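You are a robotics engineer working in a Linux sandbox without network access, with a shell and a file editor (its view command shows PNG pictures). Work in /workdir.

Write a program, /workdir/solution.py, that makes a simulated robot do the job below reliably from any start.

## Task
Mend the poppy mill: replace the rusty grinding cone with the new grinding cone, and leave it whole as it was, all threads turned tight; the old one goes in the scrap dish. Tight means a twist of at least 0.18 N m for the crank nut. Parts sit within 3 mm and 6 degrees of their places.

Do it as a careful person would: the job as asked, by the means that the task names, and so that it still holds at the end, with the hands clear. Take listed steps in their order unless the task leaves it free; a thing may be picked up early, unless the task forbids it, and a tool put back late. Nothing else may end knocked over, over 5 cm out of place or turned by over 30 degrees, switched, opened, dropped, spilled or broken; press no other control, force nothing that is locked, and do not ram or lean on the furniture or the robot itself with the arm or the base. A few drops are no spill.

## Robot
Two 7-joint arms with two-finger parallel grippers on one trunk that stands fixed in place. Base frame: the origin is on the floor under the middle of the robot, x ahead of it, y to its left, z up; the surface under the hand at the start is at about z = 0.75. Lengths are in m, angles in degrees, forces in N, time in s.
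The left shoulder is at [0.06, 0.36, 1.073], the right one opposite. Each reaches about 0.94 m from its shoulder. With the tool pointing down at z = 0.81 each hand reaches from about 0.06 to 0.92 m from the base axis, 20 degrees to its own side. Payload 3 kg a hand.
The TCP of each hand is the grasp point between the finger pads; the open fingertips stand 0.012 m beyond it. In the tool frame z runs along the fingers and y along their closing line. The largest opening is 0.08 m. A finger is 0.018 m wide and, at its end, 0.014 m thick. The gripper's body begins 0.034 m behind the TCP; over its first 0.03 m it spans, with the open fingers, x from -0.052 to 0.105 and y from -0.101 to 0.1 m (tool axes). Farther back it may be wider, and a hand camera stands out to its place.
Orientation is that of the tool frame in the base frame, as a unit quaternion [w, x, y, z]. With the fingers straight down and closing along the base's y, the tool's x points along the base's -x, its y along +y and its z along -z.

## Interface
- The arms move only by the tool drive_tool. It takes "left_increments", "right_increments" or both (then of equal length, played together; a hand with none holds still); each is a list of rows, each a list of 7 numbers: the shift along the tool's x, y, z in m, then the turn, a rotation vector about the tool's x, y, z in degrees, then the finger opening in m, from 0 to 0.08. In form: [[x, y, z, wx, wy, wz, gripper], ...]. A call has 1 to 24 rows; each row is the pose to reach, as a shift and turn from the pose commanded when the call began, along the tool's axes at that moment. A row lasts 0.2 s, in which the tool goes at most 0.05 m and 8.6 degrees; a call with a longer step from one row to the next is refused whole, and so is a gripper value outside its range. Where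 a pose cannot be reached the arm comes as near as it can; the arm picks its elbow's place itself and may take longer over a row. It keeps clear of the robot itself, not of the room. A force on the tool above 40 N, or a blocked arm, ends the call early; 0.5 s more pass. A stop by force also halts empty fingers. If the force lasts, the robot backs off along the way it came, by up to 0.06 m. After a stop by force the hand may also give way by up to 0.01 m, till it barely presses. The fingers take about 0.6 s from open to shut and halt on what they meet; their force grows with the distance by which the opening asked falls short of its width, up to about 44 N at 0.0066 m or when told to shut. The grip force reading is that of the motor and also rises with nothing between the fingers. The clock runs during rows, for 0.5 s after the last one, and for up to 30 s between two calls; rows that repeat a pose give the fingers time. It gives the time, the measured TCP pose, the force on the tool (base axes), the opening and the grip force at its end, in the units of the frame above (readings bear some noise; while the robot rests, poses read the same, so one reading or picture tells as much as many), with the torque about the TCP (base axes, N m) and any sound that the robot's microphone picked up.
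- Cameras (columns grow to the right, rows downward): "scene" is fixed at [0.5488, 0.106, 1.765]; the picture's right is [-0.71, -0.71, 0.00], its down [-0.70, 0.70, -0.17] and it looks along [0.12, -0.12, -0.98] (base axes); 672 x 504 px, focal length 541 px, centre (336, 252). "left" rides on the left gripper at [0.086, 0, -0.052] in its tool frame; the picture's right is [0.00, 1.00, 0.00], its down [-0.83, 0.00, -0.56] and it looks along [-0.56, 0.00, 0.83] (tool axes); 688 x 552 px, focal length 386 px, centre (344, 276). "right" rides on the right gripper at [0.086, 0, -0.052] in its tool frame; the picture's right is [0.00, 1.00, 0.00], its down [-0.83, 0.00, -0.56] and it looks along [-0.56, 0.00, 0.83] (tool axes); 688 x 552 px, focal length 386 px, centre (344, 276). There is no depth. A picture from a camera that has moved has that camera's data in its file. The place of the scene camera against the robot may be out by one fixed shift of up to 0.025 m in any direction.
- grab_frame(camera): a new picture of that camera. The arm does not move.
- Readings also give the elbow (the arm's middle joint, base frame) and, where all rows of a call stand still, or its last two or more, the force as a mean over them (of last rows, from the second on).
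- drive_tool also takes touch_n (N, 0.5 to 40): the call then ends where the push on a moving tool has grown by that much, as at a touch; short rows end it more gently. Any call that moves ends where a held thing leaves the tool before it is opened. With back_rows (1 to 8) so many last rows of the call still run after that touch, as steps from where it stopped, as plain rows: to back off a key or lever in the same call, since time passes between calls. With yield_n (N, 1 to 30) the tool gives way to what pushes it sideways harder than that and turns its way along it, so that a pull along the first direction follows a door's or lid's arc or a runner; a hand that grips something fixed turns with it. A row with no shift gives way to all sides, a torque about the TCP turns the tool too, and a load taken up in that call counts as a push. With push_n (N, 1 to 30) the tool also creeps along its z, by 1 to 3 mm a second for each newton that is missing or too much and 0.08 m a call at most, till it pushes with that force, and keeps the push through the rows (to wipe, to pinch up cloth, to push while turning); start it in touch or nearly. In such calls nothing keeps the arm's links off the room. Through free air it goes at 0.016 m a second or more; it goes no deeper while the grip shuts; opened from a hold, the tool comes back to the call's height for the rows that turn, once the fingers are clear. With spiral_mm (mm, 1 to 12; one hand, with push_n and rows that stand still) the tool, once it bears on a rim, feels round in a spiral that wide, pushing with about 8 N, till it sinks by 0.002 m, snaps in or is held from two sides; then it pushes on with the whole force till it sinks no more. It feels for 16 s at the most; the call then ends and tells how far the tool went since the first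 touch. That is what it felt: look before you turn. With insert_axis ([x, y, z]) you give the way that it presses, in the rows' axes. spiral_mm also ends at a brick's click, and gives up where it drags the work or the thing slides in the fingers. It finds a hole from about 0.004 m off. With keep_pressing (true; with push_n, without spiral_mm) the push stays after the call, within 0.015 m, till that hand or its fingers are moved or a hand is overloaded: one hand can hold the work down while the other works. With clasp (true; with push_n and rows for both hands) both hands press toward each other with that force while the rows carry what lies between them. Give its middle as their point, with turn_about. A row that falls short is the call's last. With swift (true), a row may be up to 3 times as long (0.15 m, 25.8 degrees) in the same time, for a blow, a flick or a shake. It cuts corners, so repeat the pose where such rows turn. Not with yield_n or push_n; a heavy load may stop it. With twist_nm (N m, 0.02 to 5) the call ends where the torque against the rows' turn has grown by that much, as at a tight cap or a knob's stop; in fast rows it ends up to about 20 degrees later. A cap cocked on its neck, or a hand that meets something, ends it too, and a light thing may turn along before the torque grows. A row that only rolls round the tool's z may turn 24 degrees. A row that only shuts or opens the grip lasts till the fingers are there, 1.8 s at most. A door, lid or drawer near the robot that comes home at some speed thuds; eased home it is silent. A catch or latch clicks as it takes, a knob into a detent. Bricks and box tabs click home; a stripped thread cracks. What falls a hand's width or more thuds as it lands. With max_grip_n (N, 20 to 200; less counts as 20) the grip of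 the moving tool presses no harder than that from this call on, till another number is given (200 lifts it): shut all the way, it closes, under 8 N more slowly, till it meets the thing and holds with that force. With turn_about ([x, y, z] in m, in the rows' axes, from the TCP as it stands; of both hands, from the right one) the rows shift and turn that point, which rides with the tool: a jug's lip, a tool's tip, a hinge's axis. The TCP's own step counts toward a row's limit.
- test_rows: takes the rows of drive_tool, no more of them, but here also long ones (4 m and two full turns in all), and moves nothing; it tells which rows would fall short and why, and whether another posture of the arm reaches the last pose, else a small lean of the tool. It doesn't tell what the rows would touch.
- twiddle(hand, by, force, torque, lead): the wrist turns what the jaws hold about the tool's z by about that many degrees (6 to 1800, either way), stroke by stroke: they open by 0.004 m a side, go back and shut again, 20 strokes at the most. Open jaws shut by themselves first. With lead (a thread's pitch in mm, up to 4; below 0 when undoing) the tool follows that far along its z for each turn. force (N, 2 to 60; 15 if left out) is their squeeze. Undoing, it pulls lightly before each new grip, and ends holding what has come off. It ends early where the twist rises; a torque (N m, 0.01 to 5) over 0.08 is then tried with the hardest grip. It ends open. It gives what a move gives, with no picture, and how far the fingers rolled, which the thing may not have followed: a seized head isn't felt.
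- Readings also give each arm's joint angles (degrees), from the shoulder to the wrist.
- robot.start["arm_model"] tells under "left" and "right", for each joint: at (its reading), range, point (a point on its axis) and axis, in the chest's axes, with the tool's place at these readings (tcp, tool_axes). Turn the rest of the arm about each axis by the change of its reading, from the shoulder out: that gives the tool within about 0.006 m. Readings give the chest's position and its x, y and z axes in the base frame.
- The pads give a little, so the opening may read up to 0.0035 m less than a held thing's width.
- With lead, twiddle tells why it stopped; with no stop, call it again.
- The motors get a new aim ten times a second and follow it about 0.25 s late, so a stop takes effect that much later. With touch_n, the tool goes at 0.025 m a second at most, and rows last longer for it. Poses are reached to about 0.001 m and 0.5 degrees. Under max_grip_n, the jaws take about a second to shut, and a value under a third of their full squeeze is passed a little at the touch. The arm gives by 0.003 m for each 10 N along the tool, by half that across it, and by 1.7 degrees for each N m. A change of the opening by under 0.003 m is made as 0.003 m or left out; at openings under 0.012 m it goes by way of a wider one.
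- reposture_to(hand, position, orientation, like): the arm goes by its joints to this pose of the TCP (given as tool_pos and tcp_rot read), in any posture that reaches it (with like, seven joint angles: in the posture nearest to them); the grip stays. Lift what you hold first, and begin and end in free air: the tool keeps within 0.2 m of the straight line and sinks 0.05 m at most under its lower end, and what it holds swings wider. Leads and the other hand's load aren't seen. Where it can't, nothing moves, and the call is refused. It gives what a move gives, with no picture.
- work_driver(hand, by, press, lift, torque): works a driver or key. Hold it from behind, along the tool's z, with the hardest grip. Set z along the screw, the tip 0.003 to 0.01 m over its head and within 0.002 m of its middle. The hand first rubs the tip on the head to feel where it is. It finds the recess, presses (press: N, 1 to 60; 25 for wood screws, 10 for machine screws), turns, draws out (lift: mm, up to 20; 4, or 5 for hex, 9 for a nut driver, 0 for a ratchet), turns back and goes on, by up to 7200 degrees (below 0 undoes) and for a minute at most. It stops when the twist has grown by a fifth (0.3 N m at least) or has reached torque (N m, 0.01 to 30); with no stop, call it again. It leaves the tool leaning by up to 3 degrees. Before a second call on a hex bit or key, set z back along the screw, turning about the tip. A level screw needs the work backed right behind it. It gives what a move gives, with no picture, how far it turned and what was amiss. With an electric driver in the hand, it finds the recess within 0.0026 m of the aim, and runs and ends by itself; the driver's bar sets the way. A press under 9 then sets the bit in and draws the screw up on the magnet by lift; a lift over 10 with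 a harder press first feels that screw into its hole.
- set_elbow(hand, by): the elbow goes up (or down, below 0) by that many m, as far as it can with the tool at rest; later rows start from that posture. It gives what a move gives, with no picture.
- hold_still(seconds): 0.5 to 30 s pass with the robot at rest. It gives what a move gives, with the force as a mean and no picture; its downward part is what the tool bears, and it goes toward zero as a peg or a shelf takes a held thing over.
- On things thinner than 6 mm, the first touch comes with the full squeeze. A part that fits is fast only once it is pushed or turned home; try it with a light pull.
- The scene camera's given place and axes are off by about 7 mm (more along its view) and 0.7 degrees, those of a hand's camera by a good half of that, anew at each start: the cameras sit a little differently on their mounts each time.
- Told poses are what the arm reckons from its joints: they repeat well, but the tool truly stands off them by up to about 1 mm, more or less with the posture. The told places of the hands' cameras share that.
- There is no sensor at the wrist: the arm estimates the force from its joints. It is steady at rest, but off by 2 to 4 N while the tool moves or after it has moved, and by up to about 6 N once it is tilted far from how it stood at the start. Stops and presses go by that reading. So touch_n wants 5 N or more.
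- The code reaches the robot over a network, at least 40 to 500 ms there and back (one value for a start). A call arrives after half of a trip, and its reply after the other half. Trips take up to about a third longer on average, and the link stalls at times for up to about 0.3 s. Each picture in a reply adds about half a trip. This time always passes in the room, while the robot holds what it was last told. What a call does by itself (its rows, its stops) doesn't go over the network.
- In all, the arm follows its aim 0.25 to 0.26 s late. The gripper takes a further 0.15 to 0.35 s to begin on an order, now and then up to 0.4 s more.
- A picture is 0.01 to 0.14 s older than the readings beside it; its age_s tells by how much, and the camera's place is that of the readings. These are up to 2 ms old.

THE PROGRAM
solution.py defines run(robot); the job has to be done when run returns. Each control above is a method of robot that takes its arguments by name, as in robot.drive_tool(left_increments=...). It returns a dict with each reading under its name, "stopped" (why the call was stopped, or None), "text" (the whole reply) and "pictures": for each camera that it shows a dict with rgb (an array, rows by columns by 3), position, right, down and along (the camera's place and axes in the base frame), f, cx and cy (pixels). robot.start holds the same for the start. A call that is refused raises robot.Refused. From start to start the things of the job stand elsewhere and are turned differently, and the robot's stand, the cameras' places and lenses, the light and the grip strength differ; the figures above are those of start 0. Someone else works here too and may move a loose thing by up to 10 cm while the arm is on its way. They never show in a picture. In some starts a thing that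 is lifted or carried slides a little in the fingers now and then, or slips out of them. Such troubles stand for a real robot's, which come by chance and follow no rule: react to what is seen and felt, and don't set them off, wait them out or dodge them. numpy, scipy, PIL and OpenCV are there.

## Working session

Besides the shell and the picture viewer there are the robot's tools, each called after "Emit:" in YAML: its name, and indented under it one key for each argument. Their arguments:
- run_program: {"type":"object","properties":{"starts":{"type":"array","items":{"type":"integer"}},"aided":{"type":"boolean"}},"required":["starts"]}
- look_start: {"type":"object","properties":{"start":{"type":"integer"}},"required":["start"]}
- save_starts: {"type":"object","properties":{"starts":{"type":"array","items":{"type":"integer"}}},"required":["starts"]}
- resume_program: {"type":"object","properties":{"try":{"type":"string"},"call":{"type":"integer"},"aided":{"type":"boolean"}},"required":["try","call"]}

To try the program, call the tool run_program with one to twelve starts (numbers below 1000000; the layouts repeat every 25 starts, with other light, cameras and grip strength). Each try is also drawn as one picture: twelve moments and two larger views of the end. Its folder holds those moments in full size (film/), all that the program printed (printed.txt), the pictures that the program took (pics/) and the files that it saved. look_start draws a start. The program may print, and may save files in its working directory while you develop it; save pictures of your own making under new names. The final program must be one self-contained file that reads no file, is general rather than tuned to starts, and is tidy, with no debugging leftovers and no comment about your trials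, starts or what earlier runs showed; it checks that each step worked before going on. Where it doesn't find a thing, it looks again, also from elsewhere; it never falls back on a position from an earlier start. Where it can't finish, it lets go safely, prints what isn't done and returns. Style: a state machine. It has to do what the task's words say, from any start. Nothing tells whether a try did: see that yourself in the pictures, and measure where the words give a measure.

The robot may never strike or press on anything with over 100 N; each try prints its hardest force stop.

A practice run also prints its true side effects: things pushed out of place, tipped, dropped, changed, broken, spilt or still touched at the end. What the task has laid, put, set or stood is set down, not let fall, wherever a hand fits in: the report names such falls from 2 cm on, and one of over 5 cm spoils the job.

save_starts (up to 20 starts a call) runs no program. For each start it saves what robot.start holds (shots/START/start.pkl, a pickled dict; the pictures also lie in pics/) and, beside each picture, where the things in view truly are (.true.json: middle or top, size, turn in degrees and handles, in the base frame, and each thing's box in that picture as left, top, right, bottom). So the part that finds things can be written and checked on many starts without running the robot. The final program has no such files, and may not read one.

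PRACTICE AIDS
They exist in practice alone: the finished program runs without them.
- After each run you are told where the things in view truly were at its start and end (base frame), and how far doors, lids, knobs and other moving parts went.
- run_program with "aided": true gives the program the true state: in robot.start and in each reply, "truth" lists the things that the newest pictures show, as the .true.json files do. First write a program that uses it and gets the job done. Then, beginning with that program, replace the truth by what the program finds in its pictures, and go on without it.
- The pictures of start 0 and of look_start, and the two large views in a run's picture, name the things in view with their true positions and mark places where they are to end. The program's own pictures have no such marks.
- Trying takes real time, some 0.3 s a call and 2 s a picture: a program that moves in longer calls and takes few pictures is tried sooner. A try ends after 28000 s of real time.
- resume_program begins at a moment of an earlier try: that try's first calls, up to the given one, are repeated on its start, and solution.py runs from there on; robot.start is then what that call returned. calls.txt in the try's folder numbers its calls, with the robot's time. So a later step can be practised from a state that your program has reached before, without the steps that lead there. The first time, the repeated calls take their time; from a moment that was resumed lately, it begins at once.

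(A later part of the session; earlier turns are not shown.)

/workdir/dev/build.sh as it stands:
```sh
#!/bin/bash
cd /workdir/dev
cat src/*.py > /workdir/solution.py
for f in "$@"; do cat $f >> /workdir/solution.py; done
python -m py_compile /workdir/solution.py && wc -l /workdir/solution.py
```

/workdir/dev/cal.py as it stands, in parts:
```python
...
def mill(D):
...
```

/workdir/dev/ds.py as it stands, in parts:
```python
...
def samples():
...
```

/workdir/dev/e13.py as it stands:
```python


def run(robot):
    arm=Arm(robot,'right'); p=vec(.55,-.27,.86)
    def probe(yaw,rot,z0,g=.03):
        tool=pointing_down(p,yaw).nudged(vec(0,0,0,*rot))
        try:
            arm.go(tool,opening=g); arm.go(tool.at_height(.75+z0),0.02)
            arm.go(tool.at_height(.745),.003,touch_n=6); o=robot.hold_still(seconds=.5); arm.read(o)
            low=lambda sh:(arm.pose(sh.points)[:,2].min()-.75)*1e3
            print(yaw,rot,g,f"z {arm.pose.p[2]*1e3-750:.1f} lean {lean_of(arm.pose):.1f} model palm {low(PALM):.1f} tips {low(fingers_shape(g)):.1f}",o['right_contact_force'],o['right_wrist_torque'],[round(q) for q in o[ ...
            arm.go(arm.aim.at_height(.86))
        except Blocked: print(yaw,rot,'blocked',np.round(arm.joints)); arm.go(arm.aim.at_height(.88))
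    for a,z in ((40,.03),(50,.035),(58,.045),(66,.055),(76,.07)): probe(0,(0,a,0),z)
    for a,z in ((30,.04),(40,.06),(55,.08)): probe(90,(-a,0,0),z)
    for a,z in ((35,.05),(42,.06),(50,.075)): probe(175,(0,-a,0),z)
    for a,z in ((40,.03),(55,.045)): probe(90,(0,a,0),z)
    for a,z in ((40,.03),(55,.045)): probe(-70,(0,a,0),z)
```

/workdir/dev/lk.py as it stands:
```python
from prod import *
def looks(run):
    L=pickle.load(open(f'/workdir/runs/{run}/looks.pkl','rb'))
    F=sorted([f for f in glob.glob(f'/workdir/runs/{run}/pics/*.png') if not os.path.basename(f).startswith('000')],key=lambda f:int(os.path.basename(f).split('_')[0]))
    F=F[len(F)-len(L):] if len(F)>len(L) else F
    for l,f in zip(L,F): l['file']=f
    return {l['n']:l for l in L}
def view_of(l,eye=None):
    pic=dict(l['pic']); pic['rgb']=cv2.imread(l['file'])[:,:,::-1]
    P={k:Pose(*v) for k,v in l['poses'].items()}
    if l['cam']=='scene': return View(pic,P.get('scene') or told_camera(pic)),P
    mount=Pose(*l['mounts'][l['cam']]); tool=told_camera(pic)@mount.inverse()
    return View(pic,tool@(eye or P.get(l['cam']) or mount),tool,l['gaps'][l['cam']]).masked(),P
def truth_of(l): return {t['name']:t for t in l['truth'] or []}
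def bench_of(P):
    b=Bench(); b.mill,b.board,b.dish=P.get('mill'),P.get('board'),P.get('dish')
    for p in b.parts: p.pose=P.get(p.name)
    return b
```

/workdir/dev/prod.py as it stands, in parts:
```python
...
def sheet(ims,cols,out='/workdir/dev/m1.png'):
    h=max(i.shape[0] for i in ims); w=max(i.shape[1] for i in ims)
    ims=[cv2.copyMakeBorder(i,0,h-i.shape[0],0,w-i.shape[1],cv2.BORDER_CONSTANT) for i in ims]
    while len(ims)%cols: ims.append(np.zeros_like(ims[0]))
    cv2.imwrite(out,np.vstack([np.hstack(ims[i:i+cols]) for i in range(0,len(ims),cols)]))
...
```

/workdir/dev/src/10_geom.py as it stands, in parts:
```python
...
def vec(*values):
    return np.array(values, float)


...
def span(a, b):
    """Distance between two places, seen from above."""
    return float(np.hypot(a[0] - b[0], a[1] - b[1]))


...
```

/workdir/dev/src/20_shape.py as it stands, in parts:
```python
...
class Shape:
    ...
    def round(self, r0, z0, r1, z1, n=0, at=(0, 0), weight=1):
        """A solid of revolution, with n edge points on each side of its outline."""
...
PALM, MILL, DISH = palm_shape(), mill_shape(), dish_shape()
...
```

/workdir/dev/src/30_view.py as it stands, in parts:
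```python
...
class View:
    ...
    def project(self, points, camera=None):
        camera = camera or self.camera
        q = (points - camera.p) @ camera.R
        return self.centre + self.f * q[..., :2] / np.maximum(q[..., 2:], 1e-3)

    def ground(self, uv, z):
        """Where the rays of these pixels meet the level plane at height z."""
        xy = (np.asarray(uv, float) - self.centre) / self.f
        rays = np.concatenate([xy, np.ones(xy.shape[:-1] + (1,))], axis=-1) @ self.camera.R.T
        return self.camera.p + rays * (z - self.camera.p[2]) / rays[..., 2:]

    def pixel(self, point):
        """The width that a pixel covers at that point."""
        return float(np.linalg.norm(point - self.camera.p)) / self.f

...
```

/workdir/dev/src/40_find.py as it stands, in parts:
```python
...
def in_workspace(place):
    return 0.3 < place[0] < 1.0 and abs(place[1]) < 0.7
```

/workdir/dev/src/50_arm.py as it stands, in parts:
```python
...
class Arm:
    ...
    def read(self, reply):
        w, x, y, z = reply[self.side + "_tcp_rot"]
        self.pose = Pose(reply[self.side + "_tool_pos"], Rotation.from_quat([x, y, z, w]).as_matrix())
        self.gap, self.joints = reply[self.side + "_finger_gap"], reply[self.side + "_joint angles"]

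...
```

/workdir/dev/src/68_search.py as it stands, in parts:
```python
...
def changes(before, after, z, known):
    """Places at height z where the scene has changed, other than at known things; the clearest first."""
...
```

Emit:
run_program:
  starts: [0]
  aided: true

```text
start 0: the program ran to its end; ended at 127 s after 76 calls; force stops 0; side effects: none; picture: runs/023_start0/film.png
truly, at the start (base frame, m): grinding cone middle [0.633, -0.185, 0.784], turned 134.0 degrees; bearing bridge middle [0.765, 0.02, 0.871], turned -90.0 degrees; mill crank middle [0.765, -0.022, 0.897], turned -90.0 degrees; crank nut middle [0.765, 0.02, 0.898], turned -90.0 degrees; rusty grinding cone middle [0.765, 0.02, 0.844], turned -90.0 degrees; dish top [0.71, 0.225, 0.766], turned -90.0 degrees; scrap dish middle [0.71, 0.225, 0.771], turned -90.0 degrees; poppy mill middle [0.765, 0.02, 0.832], turned -90.0 degrees
truly, at the end (base frame, m): grinding cone middle [0.635, -0.183, 0.784], turned 133.0 degrees; bearing bridge middle [0.765, 0.02, 0.871], turned -90.0 degrees; mill crank middle [0.765, -0.022, 0.897], turned -90.0 degrees; crank nut middle [0.765, 0.02, 0.898], turned -90.0 degrees; rusty grinding cone middle [0.765, 0.02, 0.844], turned -90.0 degrees; dish top [0.71, 0.225, 0.766], turned -90.0 degrees; scrap dish middle [0.71, 0.225, 0.771], turned -90.0 degrees; poppy mill middle [0.765, 0.02, 0.832], turned -90.0 degrees; mill work board middle [0.795, 0.02, 0.756], turned -90.0 degrees
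0 (0, 40, 0) 0.03 z 15.0 lean 39.9 model palm 7.6 tips -0.0 [1.2, 2.2, 1.7] [-0.3, 0.01, 0.03] [6, 43, 2, 103, 4, 74, 6]
0 (0, 50, 0) 0.03 z 16.1 lean 49.9 model palm -2.3 tips 1.3 [0.9, 0.9, 2.8] [-0.11, -0.43, 0.03] [6, 50, 3, 92, 4, 88, 6]
0 (0, 58, 0) 0.03 z 29.4 lean 57.7 model palm 3.3 tips 15.3 [1.5, 0.7, 3.8] [0.0, -0.41, 0.09] [5, 54, 3, 84, 5, 100, 6]
0 (0, 66, 0) 0.03 z 40.6 lean 65.8 model palm 6.3 tips 27.2 [0.7, 1.7, 3.4] [-0.15, -0.42, 0.24] [5, 60, 3, 74, 5, 111, 7]
0 (0, 76, 0) 0.03 z 54.8 lean 76.0 model palm 12.3 tips 43.1 [1.5, 2.2, 3.6] [-0.29, -0.55, 0.32] [5, 68, 4, 61, 6, 127, 8]
90 (-30, 0, 0) 0.03 z 28.3 lean 30.0 model palm 7.2 tips 3.4 [-0.6, 1.9, 3.0] [-0.35, -0.39, 0.01] [-11, 38, 20, 112, -9, 62, -75]
90 (-40, 0, 0) 0.03 z 45.5 lean 40.1 model palm 6.4 tips 17.6 [1.5, 0.6, 1.8] [-0.26, -0.18, -0.24] [-10, 42, 21, 103, -7, 77, -76]
90 (-55, 0, 0) 0.03 z 69.4 lean 55.0 model palm 6.1 tips 38.8 [1.9, -0.4, 2.5] [-0.23, -0.12, -0.12] [-9, 49, 20, 89, -5, 99, -76]
175 (0, -35, 0) 0.03 z 26.2 lean 34.9 model palm -6.2 tips 11.2 [1.0, 0.7, 1.7] [-0.32, -0.26, -0.07] [-26, 46, 36, 108, -18, 70, -154]
175 (0, -42, 0) 0.03 z 39.2 lean 42.0 model palm -5.8 tips 24.3 [-0.3, 1.5, 2.6] [-0.18, -0.32, -0.15] [-25, 48, 36, 102, -16, 80, -155]
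175 (0, -50, 0) 0.03 z 53.6 lean 50.2 model palm -5.5 tips 39.0 [0.1, 1.2, 1.6] [-0.3, -0.11, -0.08] [-23, 52, 35, 94, -13, 91, -156]
90 (0, 40, 0) 0.03 z 15.0 lean 40.0 model palm 7.5 tips 0.0 [3.8, 1.5, 1.4] [-0.14, -0.13, -0.09] [7, 35, 14, 121, -57, 58, -25]
90 (0, 55, 0) 0.03 z 28.3 lean 54.9 model palm 4.9 tips 13.9 [5.0, 1.4, 3.0] [0.08, 0.01, -0.26] [14, 39, 12, 116, -59, 74, -22]
-70 (0, 40, 0) 0.03 z 15.1 lean 40.0 model palm 7.7 tips 0.1 [0.5, 0.4, 0.6] [-0.12, -0.09, 0.03] [-16, 35, 17, 124, 40, 46, 35]
-70 (0, 55, 0) 0.03 z 16.5 lean 54.8 model palm -6.5 tips 2.2 [-1.1, 0.7, 1.8] [-0.32, -0.38, 0.01] [-20, 40, 16, 117, 44, 61, 30]
```

```bash
cd /workdir/runs; cat 023_start0/printed.txt | cut -c1-260 | head -3
```

```text
0 (0, 40, 0) 0.03 z 15.0 lean 39.9 model palm 7.6 tips -0.0 [1.2, 2.2, 1.7] [-0.3, 0.01, 0.03] [6, 43, 2, 103, 4, 74, 6]
0 (0, 50, 0) 0.03 z 16.1 lean 49.9 model palm -2.3 tips 1.3 [0.9, 0.9, 2.8] [-0.11, -0.43, 0.03] [6, 50, 3, 92, 4, 88, 6]
0 (0, 58, 0) 0.03 z 29.4 lean 57.7 model palm 3.3 tips 15.3 [1.5, 0.7, 3.8] [0.0, -0.41, 0.09] [5, 54, 3, 84, 5, 100, 6]
```

```bash
cd /workdir/dev; python - <<'E'
s=open('e13.py').read(); s=s[:s.index('    for a,z in ((40,.03),(50,.035)')].replace('p=vec(.55,-.27,.86)','p=vec(.50,-.20,.86)')
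s+='''    for a,z in ((52,.035),(58,.045),(66,.055),(76,.07)): probe(-90,(0,a,0),z)
    for a,z in ((33,.04),(38,.05),(45,.06),(55,.08)): probe(90,(0,-a,0),z)
    for a,z in ((30,.04),(40,.06)): probe(0,(-a,0,0),z); probe(0,(a,0,0),z)
'''
open('e13.py','w').write(s)
E
./build.sh e13.py
```

```text
1591 /workdir/solution.py
```

Emit:
run_program:
  starts: [8]
  aided: true

```text
start 8: the program ran to its end; ended at 118 s after 61 calls; force stops 0; side effects: none; picture: runs/024_start8/film.png
truly, at the start (base frame, m): grinding cone middle [0.785, -0.051, 0.784], turned -112.0 degrees; bearing bridge middle [0.815, 0.12, 0.871], turned -90.0 degrees; mill crank middle [0.815, 0.079, 0.897], turned -90.0 degrees; crank nut middle [0.815, 0.12, 0.898], turned -90.0 degrees; rusty grinding cone middle [0.815, 0.12, 0.844], turned -90.0 degrees; dish top [0.76, 0.325, 0.766], turned -90.0 degrees; scrap dish middle [0.76, 0.325, 0.771], turned -90.0 degrees
truly, at the end (base frame, m): grinding cone middle [0.785, -0.051, 0.784], turned -112.0 degrees; bearing bridge middle [0.815, 0.12, 0.871], turned -90.0 degrees; mill crank middle [0.815, 0.079, 0.897], turned -90.0 degrees; crank nut middle [0.815, 0.12, 0.898], turned -90.0 degrees; rusty grinding cone middle [0.815, 0.12, 0.844], turned -90.0 degrees; dish top [0.76, 0.325, 0.766], turned -90.0 degrees; scrap dish middle [0.76, 0.325, 0.771], turned -90.0 degrees
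-90 (0, 52, 0) 0.03 z 14.8 lean 52.1 model palm -5.6 tips 0.3 [-1.7, -0.7, 1.3] [-0.1, -0.28, -0.05] [2, 30, 4, 134, 83, 50, 20]
-90 (0, 58, 0) 0.03 z 20.5 lean 58.0 model palm -5.8 tips 6.5 [-2.2, -1.0, 0.9] [-0.02, -0.22, -0.15] [0, 31, 4, 134, 83, 56, 18]
-90 (0, 66, 0) 0.03 z 29.1 lean 65.9 model palm -4.6 tips 16.0 [-2.8, -1.1, 1.5] [-0.14, -0.12, -0.07] [-3, 33, 4, 133, 83, 64, 16]
-90 (0, 76, 0) 0.03 z 39.7 lean 76.0 model palm -2.7 tips 28.0 [-4.7, -0.9, 1.5] [-0.15, -0.35, -0.47] [-7, 36, 4, 131, 83, 75, 14]
90 (0, -33, 0) 0.03 z 15.4 lean 32.8 model palm -13.0 tips 0.4 [-1.9, 0.1, 1.4] [-0.11, -0.17, 0.02] [2, 27, 14, 137, 72, 27, -145]
90 (0, -38, 0) 0.03 z 20.0 lean 38.0 model palm -17.8 tips 5.0 [-2.3, -0.7, 2.4] [-0.2, -0.25, 0.0] [0, 27, 14, 137, 76, 32, -149]
90 (0, -45, 0) 0.03 z 32.9 lean 44.9 model palm -17.2 tips 18.0 [-2.6, -1.6, 1.5] [-0.09, -0.21, -0.12] [-3, 26, 13, 137, 78, 40, -153]
90 (0, -55, 0) 0.03 z 50.2 lean 55.0 model palm -16.6 tips 35.9 [-2.8, -1.5, 1.3] [-0.06, -0.28, -0.1] [-7, 26, 12, 137, 79, 51, -157]
0 (-30, 0, 0) 0.03 z 25.3 lean 30.1 model palm 3.9 tips 0.4 [-2.4, -1.1, 1.2] [0.12, -0.2, 0.02] [4, 24, 12, 138, 70, 26, -51]
0 (30, 0, 0) 0.03 z 25.5 lean 29.9 model palm 4.6 tips 0.6 [1.2, 1.7, 1.4] [-0.23, 0.36, -0.03] [35, 28, -8, 130, -35, 42, 57]
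0 (-40, 0, 0) 0.03 z 33.4 lean 39.8 model palm -5.1 tips 5.6 [-1.0, -0.8, 0.1] [-0.07, -0.04, 0.02] [-1, 25, 14, 138, 75, 35, -59]
0 (40, 0, 0) 0.03 z 32.4 lean 39.6 model palm -5.9 tips 4.7 [0.2, 1.2, 3.4] [0.12, 0.26, 0.07] [36, 30, -6, 126, -39, 54, 62]
```

```bash
cd /workdir/dev; cat > t8.py <<'E'
from ds import *
S=samples(); ims=[]
for k,x in enumerate(S):
    v,P=view_of(x['scene']); v0,_=view_of(x['first']); b=bench_of(P); c=vec(*x['t']['centre'])
    known=[(p.shape,p.pose) for p in b.parts if p.pose]
    pl=changes(v0,v,b.mill.p[2],known); d=[span(p,c)*1e3 for p in pl]
    print(k,x['s'],x['part'],'t',x['t']['tilt'],'z',c[2],'mill %.0f'%(span(c,b.mill.p)*1e3),np.round(d))
    ratio = np.log(cv2.GaussianBlur(v.rgb, (0, 0), 1.2) + 20) - np.log(cv2.GaussianBlur(v0.rgb, (0, 0), 1.2) + 20)
    D=np.abs(ratio - np.median(ratio[::4, ::4], axis=(0, 1))).max(axis=2)
    u=tuple(map(float,v.project(c))); a=cv2.getRectSubPix(v.rgb[:,:,::-1].astype(np.uint8).copy(),(100,100),u); e=cv2.getRectSubPix(np.clip(D*600,0,255).astype(np.uint8),(100,100),u)
    im=np.hstack([a,cv2.cvtColor(e,cv2.COLOR_GRAY2BGR)]); cv2.putText(im,str(k),(2,12),0,.45,(0,255,0),1); ims.append(im)
sheet(ims,7)
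E
python t8.py
```

```text
0 0 crank nut t 144 z 0.851 mill 23 [79.  8.]
1 0 crank t 90 z 0.761 mill 290 [ 29. 334. 389. 398.]
2 0 bearing bridge t 171 z 0.766 mill 187 [ 31. 133.  75. 249. 181. 216.]
3 0 rusty grinding cone t 0 z 0.784 mill 136 [ 27.  70. 183. 153. 184. 128. 181.]
4 0 new grinding cone t 107 z 0.764 mill 227 [156. 126. 258. 259. 195.   3. 171. 239.]
5 2 crank nut t 90 z 0.763 mill 306 [  6. 362.]
6 2 crank t 90 z 0.761 mill 294 [ 33. 145. 358. 354. 384.]
7 2 bearing bridge t 0 z 0.766 mill 128 [ 22. 237. 197. 115. 217.]
8 2 rusty grinding cone t 90 z 0.77 mill 171 [195. 239.   5. 157. 181. 270.]
9 2 new grinding cone t 23 z 0.871 mill 18 [ 50. 112. 244. 163. 234. 287.]
10 3 crank t 90 z 0.761 mill 201 [ 45. 165.  35. 269. 241. 199.]
11 4 crank nut t 180 z 0.77 mill 118 [  4. 202.]
12 4 crank t 90 z 0.761 mill 246 [355. 356. 359. 358. 358. 357. 357. 356.]
13 4 bearing bridge t 173 z 0.763 mill 184 [197. 200. 200. 199. 199. 199. 198. 198.]
14 4 rusty grinding cone t 0 z 0.784 mill 99 [301. 300. 300. 300. 300. 300. 300. 300.]
15 4 new grinding cone t 0 z 0.889 mill 56 [256. 287. 288. 289. 290. 290. 291. 292.]
16 5 crank nut t 180 z 0.77 mill 232 [316. 320. 320. 321. 322. 323. 323. 324.]
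17 5 crank t 90 z 0.761 mill 300 [138. 137. 140. 139. 135. 134. 140. 139.]
18 5 bearing bridge t 148 z 0.772 mill 122 [338. 338. 337. 336. 335. 334. 333. 332.]
19 6 crank nut t 42 z 0.773 mill 140 [  4. 198.]
20 6 crank t 90 z 0.767 mill 141 [ 25.  42.  74. 212. 233. 213. 584. 547.]
21 6 bearing bridge t 0 z 0.754 mill 275 [589. 113. 171. 309.  25. 319. 573. 194.]
22 6 rusty grinding cone t 19 z 0.871 mill 18 [618. 600. 602. 603. 605. 606. 608. 609.]
23 6 new grinding cone t 105 z 0.776 mill 133 [576. 588. 587. 585. 584. 582. 580. 579.]
24 7 crank nut t 42 z 0.761 mill 212 [  3. 281. 537.]
25 7 crank t 90 z 0.767 mill 159 [ 27.  93. 261. 226. 259. 560.]
26 9 crank nut t 90 z 0.763 mill 287 [  9. 420. 319.]
27 9 crank t 90 z 0.761 mill 355 [503.  37. 445. 155. 444. 411.]
28 9 bearing bridge t 0 z 0.784 mill 217 [404. 404. 404. 404. 257.  14. 496.]
29 9 new grinding cone t 0 z 0.772 mill 211 [633. 631. 630. 257. 232. 208. 292. 662.]
30 10 crank nut t 17 z 0.772 mill 100 [  9. 167.]
31 10 crank t 29 z 0.885 mill 32 [100.  79.  30.  69. 105. 166. 145.]
32 10 new grinding cone t 82 z 0.874 mill 42 [179.  67.  67. 120.  45. 168. 117. 153.]
33 11 crank nut t 0 z 0.758 mill 440 []
34 11 crank t 90 z 0.761 mill 239 [106.  98. 100. 101. 102. 104. 105. 107.]
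35 11 bearing bridge t 4 z 0.761 mill 234 []
36 12 crank nut t 90 z 0.775 mill 105 [340.  89.  10. 350.]
37 12 crank t 90 z 0.761 mill 305 [ 14.  79. 117. 365. 332. 411. 283.]
38 12 bearing bridge t 3 z 0.77 mill 244 [ 74.  69.  70. 303. 242.]
39 12 rusty grinding cone t 39 z 0.875 mill 25 [271. 244. 244. 243. 243. 242. 273. 272.]
40 12 new grinding cone t 107 z 0.764 mill 232 [223. 125. 265. 251.   3. 197.]
```

View /workdir/dev/m1.png

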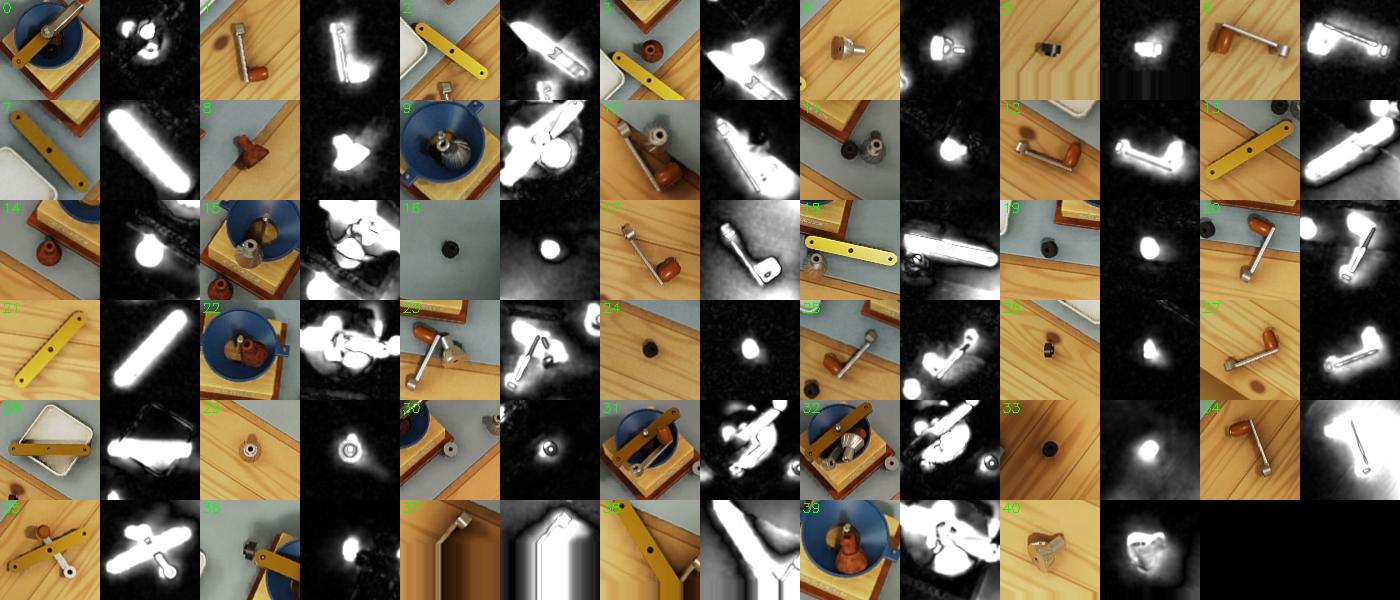

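```bash
cd /workdir/dev; cat > t8.py <<'E'
from ds import *
def changes(before, after, z, known, width):
    ratio = np.log(cv2.GaussianBlur(after.rgb, (0, 0), 1.2) + 20) - np.log(cv2.GaussianBlur(before.rgb, (0, 0), 1.2) + 20)
    changed = (np.hypot(*np.gradient(ratio, axis=(0, 1))).max(axis=2) > 0.045).astype(np.uint8)
    for shape, pose in known:
        outline = cv2.convexHull(np.round(after.project(pose(shape.points))).astype(np.int32))
        cv2.polylines(cv2.fillConvexPoly(changed, outline, 0), [outline], True, 0, 9)
    size = width / after.pixel(after.ground(after.centre, z))
    full = cv2.GaussianBlur(changed.astype(np.float32), (0, 0), size / 3)
    rows, columns = np.nonzero((full >= cv2.dilate(full, np.ones((int(size), int(size))))) & (full > 0.05))
    order = np.argsort(-full[rows, columns])
    return [(p,f) for p,f in zip(after.ground(np.c_[columns, rows][order], z),full[rows,columns][order]) if in_workspace(p)],changed
S=samples(); ims=[]
for k,x in enumerate(S):
    v,P=view_of(x['scene']); v0,_=view_of(x['first']); b=bench_of(P); c=vec(*x['t']['centre'])
    known=[(p.shape,p.pose) for p in b.parts if p.pose]+[(MILL,b.mill)]
    pl,ch=changes(v0,v,b.mill.p[2],known,{'crank':.09,'bearing bridge':.11}.get(x['part'],.04))
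    print(k,x['s'],x['part'],'t',x['t']['tilt'],'mill %.0f'%(span(c,b.mill.p)*1e3),' '.join(f"{span(p,c)*1e3:.0f}({f:.2f})" for p,f in pl[:9]))
    if k in (4,13,18,23,29,35): ims.append(cv2.resize(np.where(ch[...,None]>0,(0,255,0),v.rgb[:,:,::-1]*.7).astype(np.uint8),(560,420)))
sheet(ims,3)
E
python t8.py
```

```text
0 0 crank nut t 144 mill 23 390(0.05)
1 0 crank t 90 mill 290 27(0.41) 398(0.10)
2 0 bearing bridge t 171 mill 187 8(0.36) 122(0.33) 298(0.08)
3 0 rusty grinding cone t 0 mill 136 192(0.84) 7(0.83) 52(0.73) 57(0.70) 131(0.67) 97(0.57) 246(0.39) 180(0.17) 241(0.13)
4 0 new grinding cone t 107 mill 227 204(0.83) 157(0.83) 6(0.74) 193(0.74) 145(0.73) 241(0.72) 180(0.68) 110(0.60) 292(0.39)
5 2 crank nut t 90 mill 306 3(0.57)
6 2 crank t 90 mill 294 34(0.35) 157(0.18) 356(0.10)
7 2 bearing bridge t 0 mill 128 5(0.29) 241(0.28) 238(0.15) 256(0.08)
8 2 rusty grinding cone t 90 mill 171 156(0.81) 7(0.74) 234(0.67) 221(0.60) 260(0.58) 192(0.58) 275(0.57) 184(0.38) 341(0.09)
9 2 new grinding cone t 23 mill 18 238(0.80) 155(0.74) 121(0.67) 240(0.62) 154(0.60) 114(0.59) 302(0.59) 288(0.58) 140(0.39)
10 3 crank t 90 mill 201 38(0.42) 167(0.15) 194(0.07)
11 4 crank nut t 180 mill 118 3(0.40)
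12 4 crank t 90 mill 246 26(0.36) 272(0.11) 349(0.06)
13 4 bearing bridge t 173 mill 184 25(0.33) 234(0.28)
14 4 rusty grinding cone t 0 mill 99 141(0.76) 114(0.68) 124(0.64) 4(0.62) 210(0.62) 141(0.54) 190(0.22) 138(0.13) 265(0.12)
15 4 new grinding cone t 0 mill 56 108(0.76) 139(0.74) 114(0.74) 184(0.74) 175(0.68) 51(0.63) 250(0.62) 142(0.22) 352(0.21)
16 5 crank nut t 180 mill 232 5(0.55) 381(0.36) 198(0.29) 406(0.23) 417(0.16) 105(0.08)
17 5 crank t 90 mill 300 33(0.35) 412(0.19) 257(0.17) 146(0.14) 345(0.11) 176(0.07) 158(0.06)
18 5 bearing bridge t 148 mill 122 215(0.27) 30(0.24) 336(0.09) 510(0.09) 156(0.08) 432(0.06) 333(0.06)
19 6 crank nut t 42 mill 140 5(0.62) 535(0.24) 496(0.17)
20 6 crank t 90 mill 141 26(0.35) 576(0.14) 213(0.09)
21 6 bearing bridge t 0 mill 275 2(0.30) 149(0.28) 573(0.14) 324(0.07)
22 6 rusty grinding cone t 19 mill 18 97(0.76) 263(0.66) 166(0.63) 143(0.62) 309(0.61) 223(0.60) 676(0.49) 636(0.40) 101(0.35)
23 6 new grinding cone t 105 mill 133 20(0.88) 98(0.71) 149(0.66) 71(0.63) 131(0.62) 199(0.62) 638(0.59) 101(0.58) 174(0.34)
24 7 crank nut t 42 mill 212 2(0.67) 536(0.28) 315(0.06)
25 7 crank t 90 mill 159 30(0.40) 560(0.12) 260(0.11)
26 9 crank nut t 90 mill 287 420(0.77) 1(0.61) 204(0.19) 98(0.14) 109(0.06)
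27 9 crank t 90 mill 355 454(0.53) 28(0.37) 163(0.18) 354(0.06)
28 9 bearing bridge t 0 mill 217 490(0.51) 8(0.43) 257(0.29)
29 9 new grinding cone t 0 mill 211 346(0.83) 204(0.81) 313(0.80) 687(0.79) 3(0.76) 191(0.74) 281(0.72) 714(0.70) 270(0.67)
30 10 crank nut t 17 mill 100 711(0.33) 7(0.24)
31 10 crank t 29 mill 32 166(0.11) 93(0.06)
32 10 new grinding cone t 82 mill 42 181(0.73) 170(0.41) 782(0.37) 82(0.24)
33 11 crank nut t 0 mill 440 2(0.63) 323(0.27) 202(0.18)
34 11 crank t 90 mill 239 23(0.40) 438(0.18) 173(0.11) 322(0.10) 315(0.10) 293(0.05)
35 11 bearing bridge t 4 mill 234 2(0.45) 412(0.13) 260(0.11) 307(0.08)
36 12 crank nut t 90 mill 105 12(0.39)
37 12 crank t 90 mill 305 12(0.34) 411(0.11) 280(0.09)
38 12 bearing bridge t 3 mill 244 52(0.46) 349(0.09) 234(0.06)
39 12 rusty grinding cone t 39 mill 25 271(0.75) 219(0.62) 178(0.62) 133(0.44) 106(0.32) 122(0.12)
40 12 new grinding cone t 107 mill 232 202(0.77) 220(0.69) 135(0.60) 165(0.60) 12(0.58) 297(0.45) 287(0.32)
```

View /workdir/dev/m1.png

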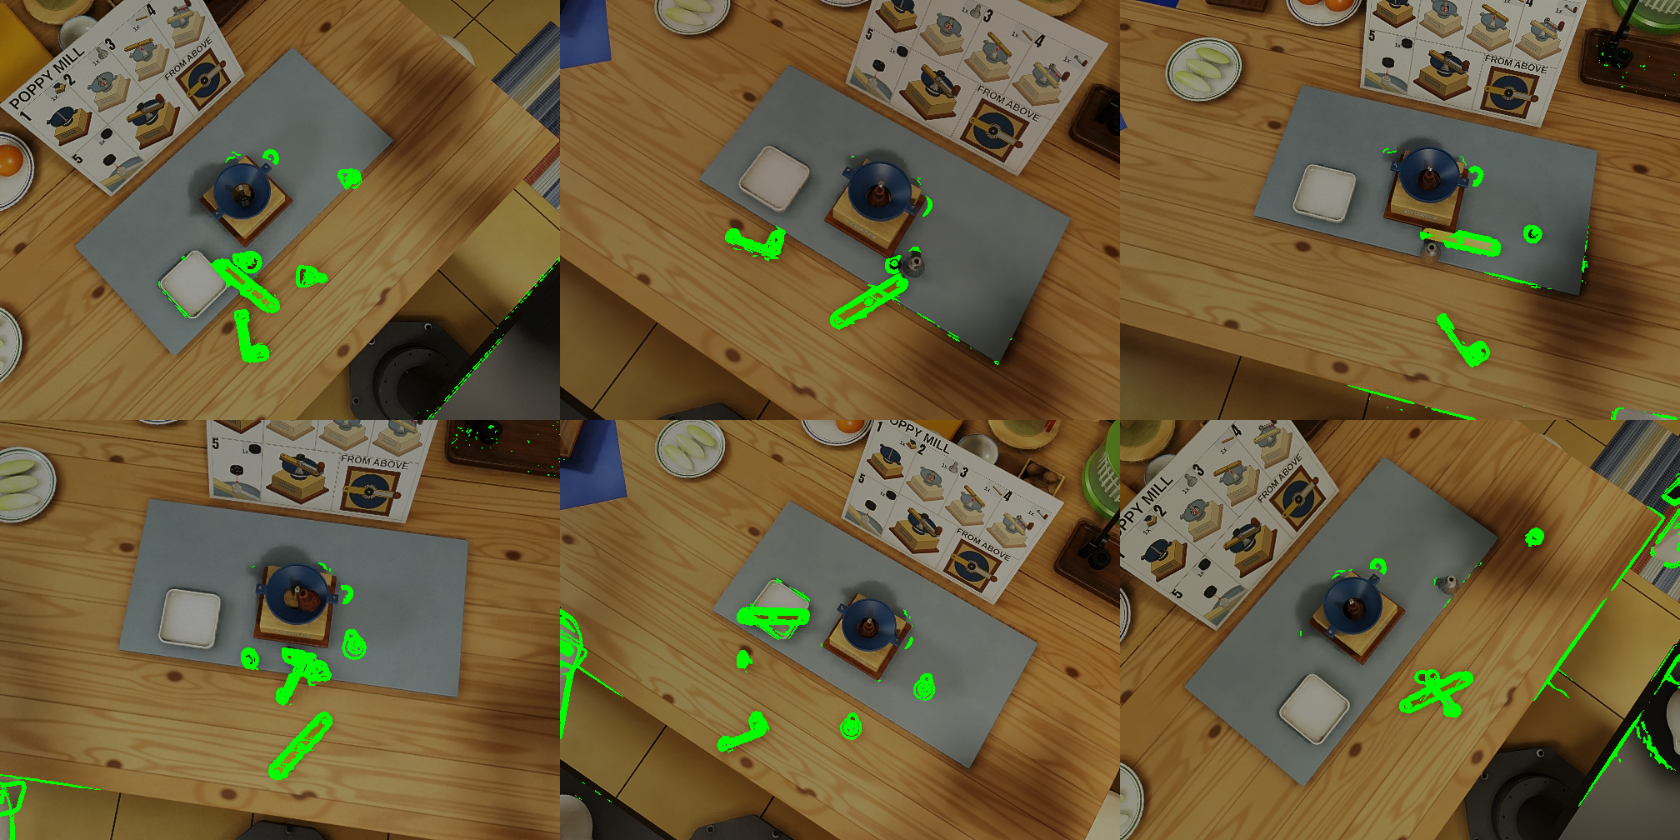

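```bash
cd /workdir; ls; ls dev dev/src; wc -l dev/src/*; cat dev/build.sh
```

```text
__pycache__
dev
pics
runs
shots
solution.py
start0
dev:
a.py
ba.py
ba1.pkl
ba2.pkl
ba2.py
ba3.pkl
ba3.py
ba4.pkl
ba4.py
ba5.pkl
ba5.py
ba6.pkl
ba6.py
build.sh
c.png
cal.py
drops.py
ds.py
e1.py
e10.py
e11.py
e12.py
e13.py
e2.py
e3.py
e4.py
e5.py
e6.py
e7.py
e8.py
e9.py
elib.py
hook.py
lib0.py
lk.py
m1.png
m2.png
mock.py
mont.py
old
ov.py
prod.py
scan.py
src
t1.py
t2.py
t3.py
t4.py
t5.py
t6.py
t7.py
t8.py

dev/src:
00_head.py
10_geom.py
20_shape.py
30_view.py
40_find.py
50_arm.py
60_plan.py
65_recognise.py
68_search.py
70_job.py
   15 dev/src/00_head.py
   98 dev/src/10_geom.py
  182 dev/src/20_shape.py
  204 dev/src/30_view.py
  101 dev/src/40_find.py
  167 dev/src/50_arm.py
  219 dev/src/60_plan.py
   66 dev/src/65_recognise.py
   78 dev/src/68_search.py
  445 dev/src/70_job.py
 1575 total
#!/bin/bash
cd /workdir/dev
cat src/*.py > /workdir/solution.py
for f in "$@"; do cat $f >> /workdir/solution.py; done
python -m py_compile /workdir/solution.py && wc -l /workdir/solution.py
```

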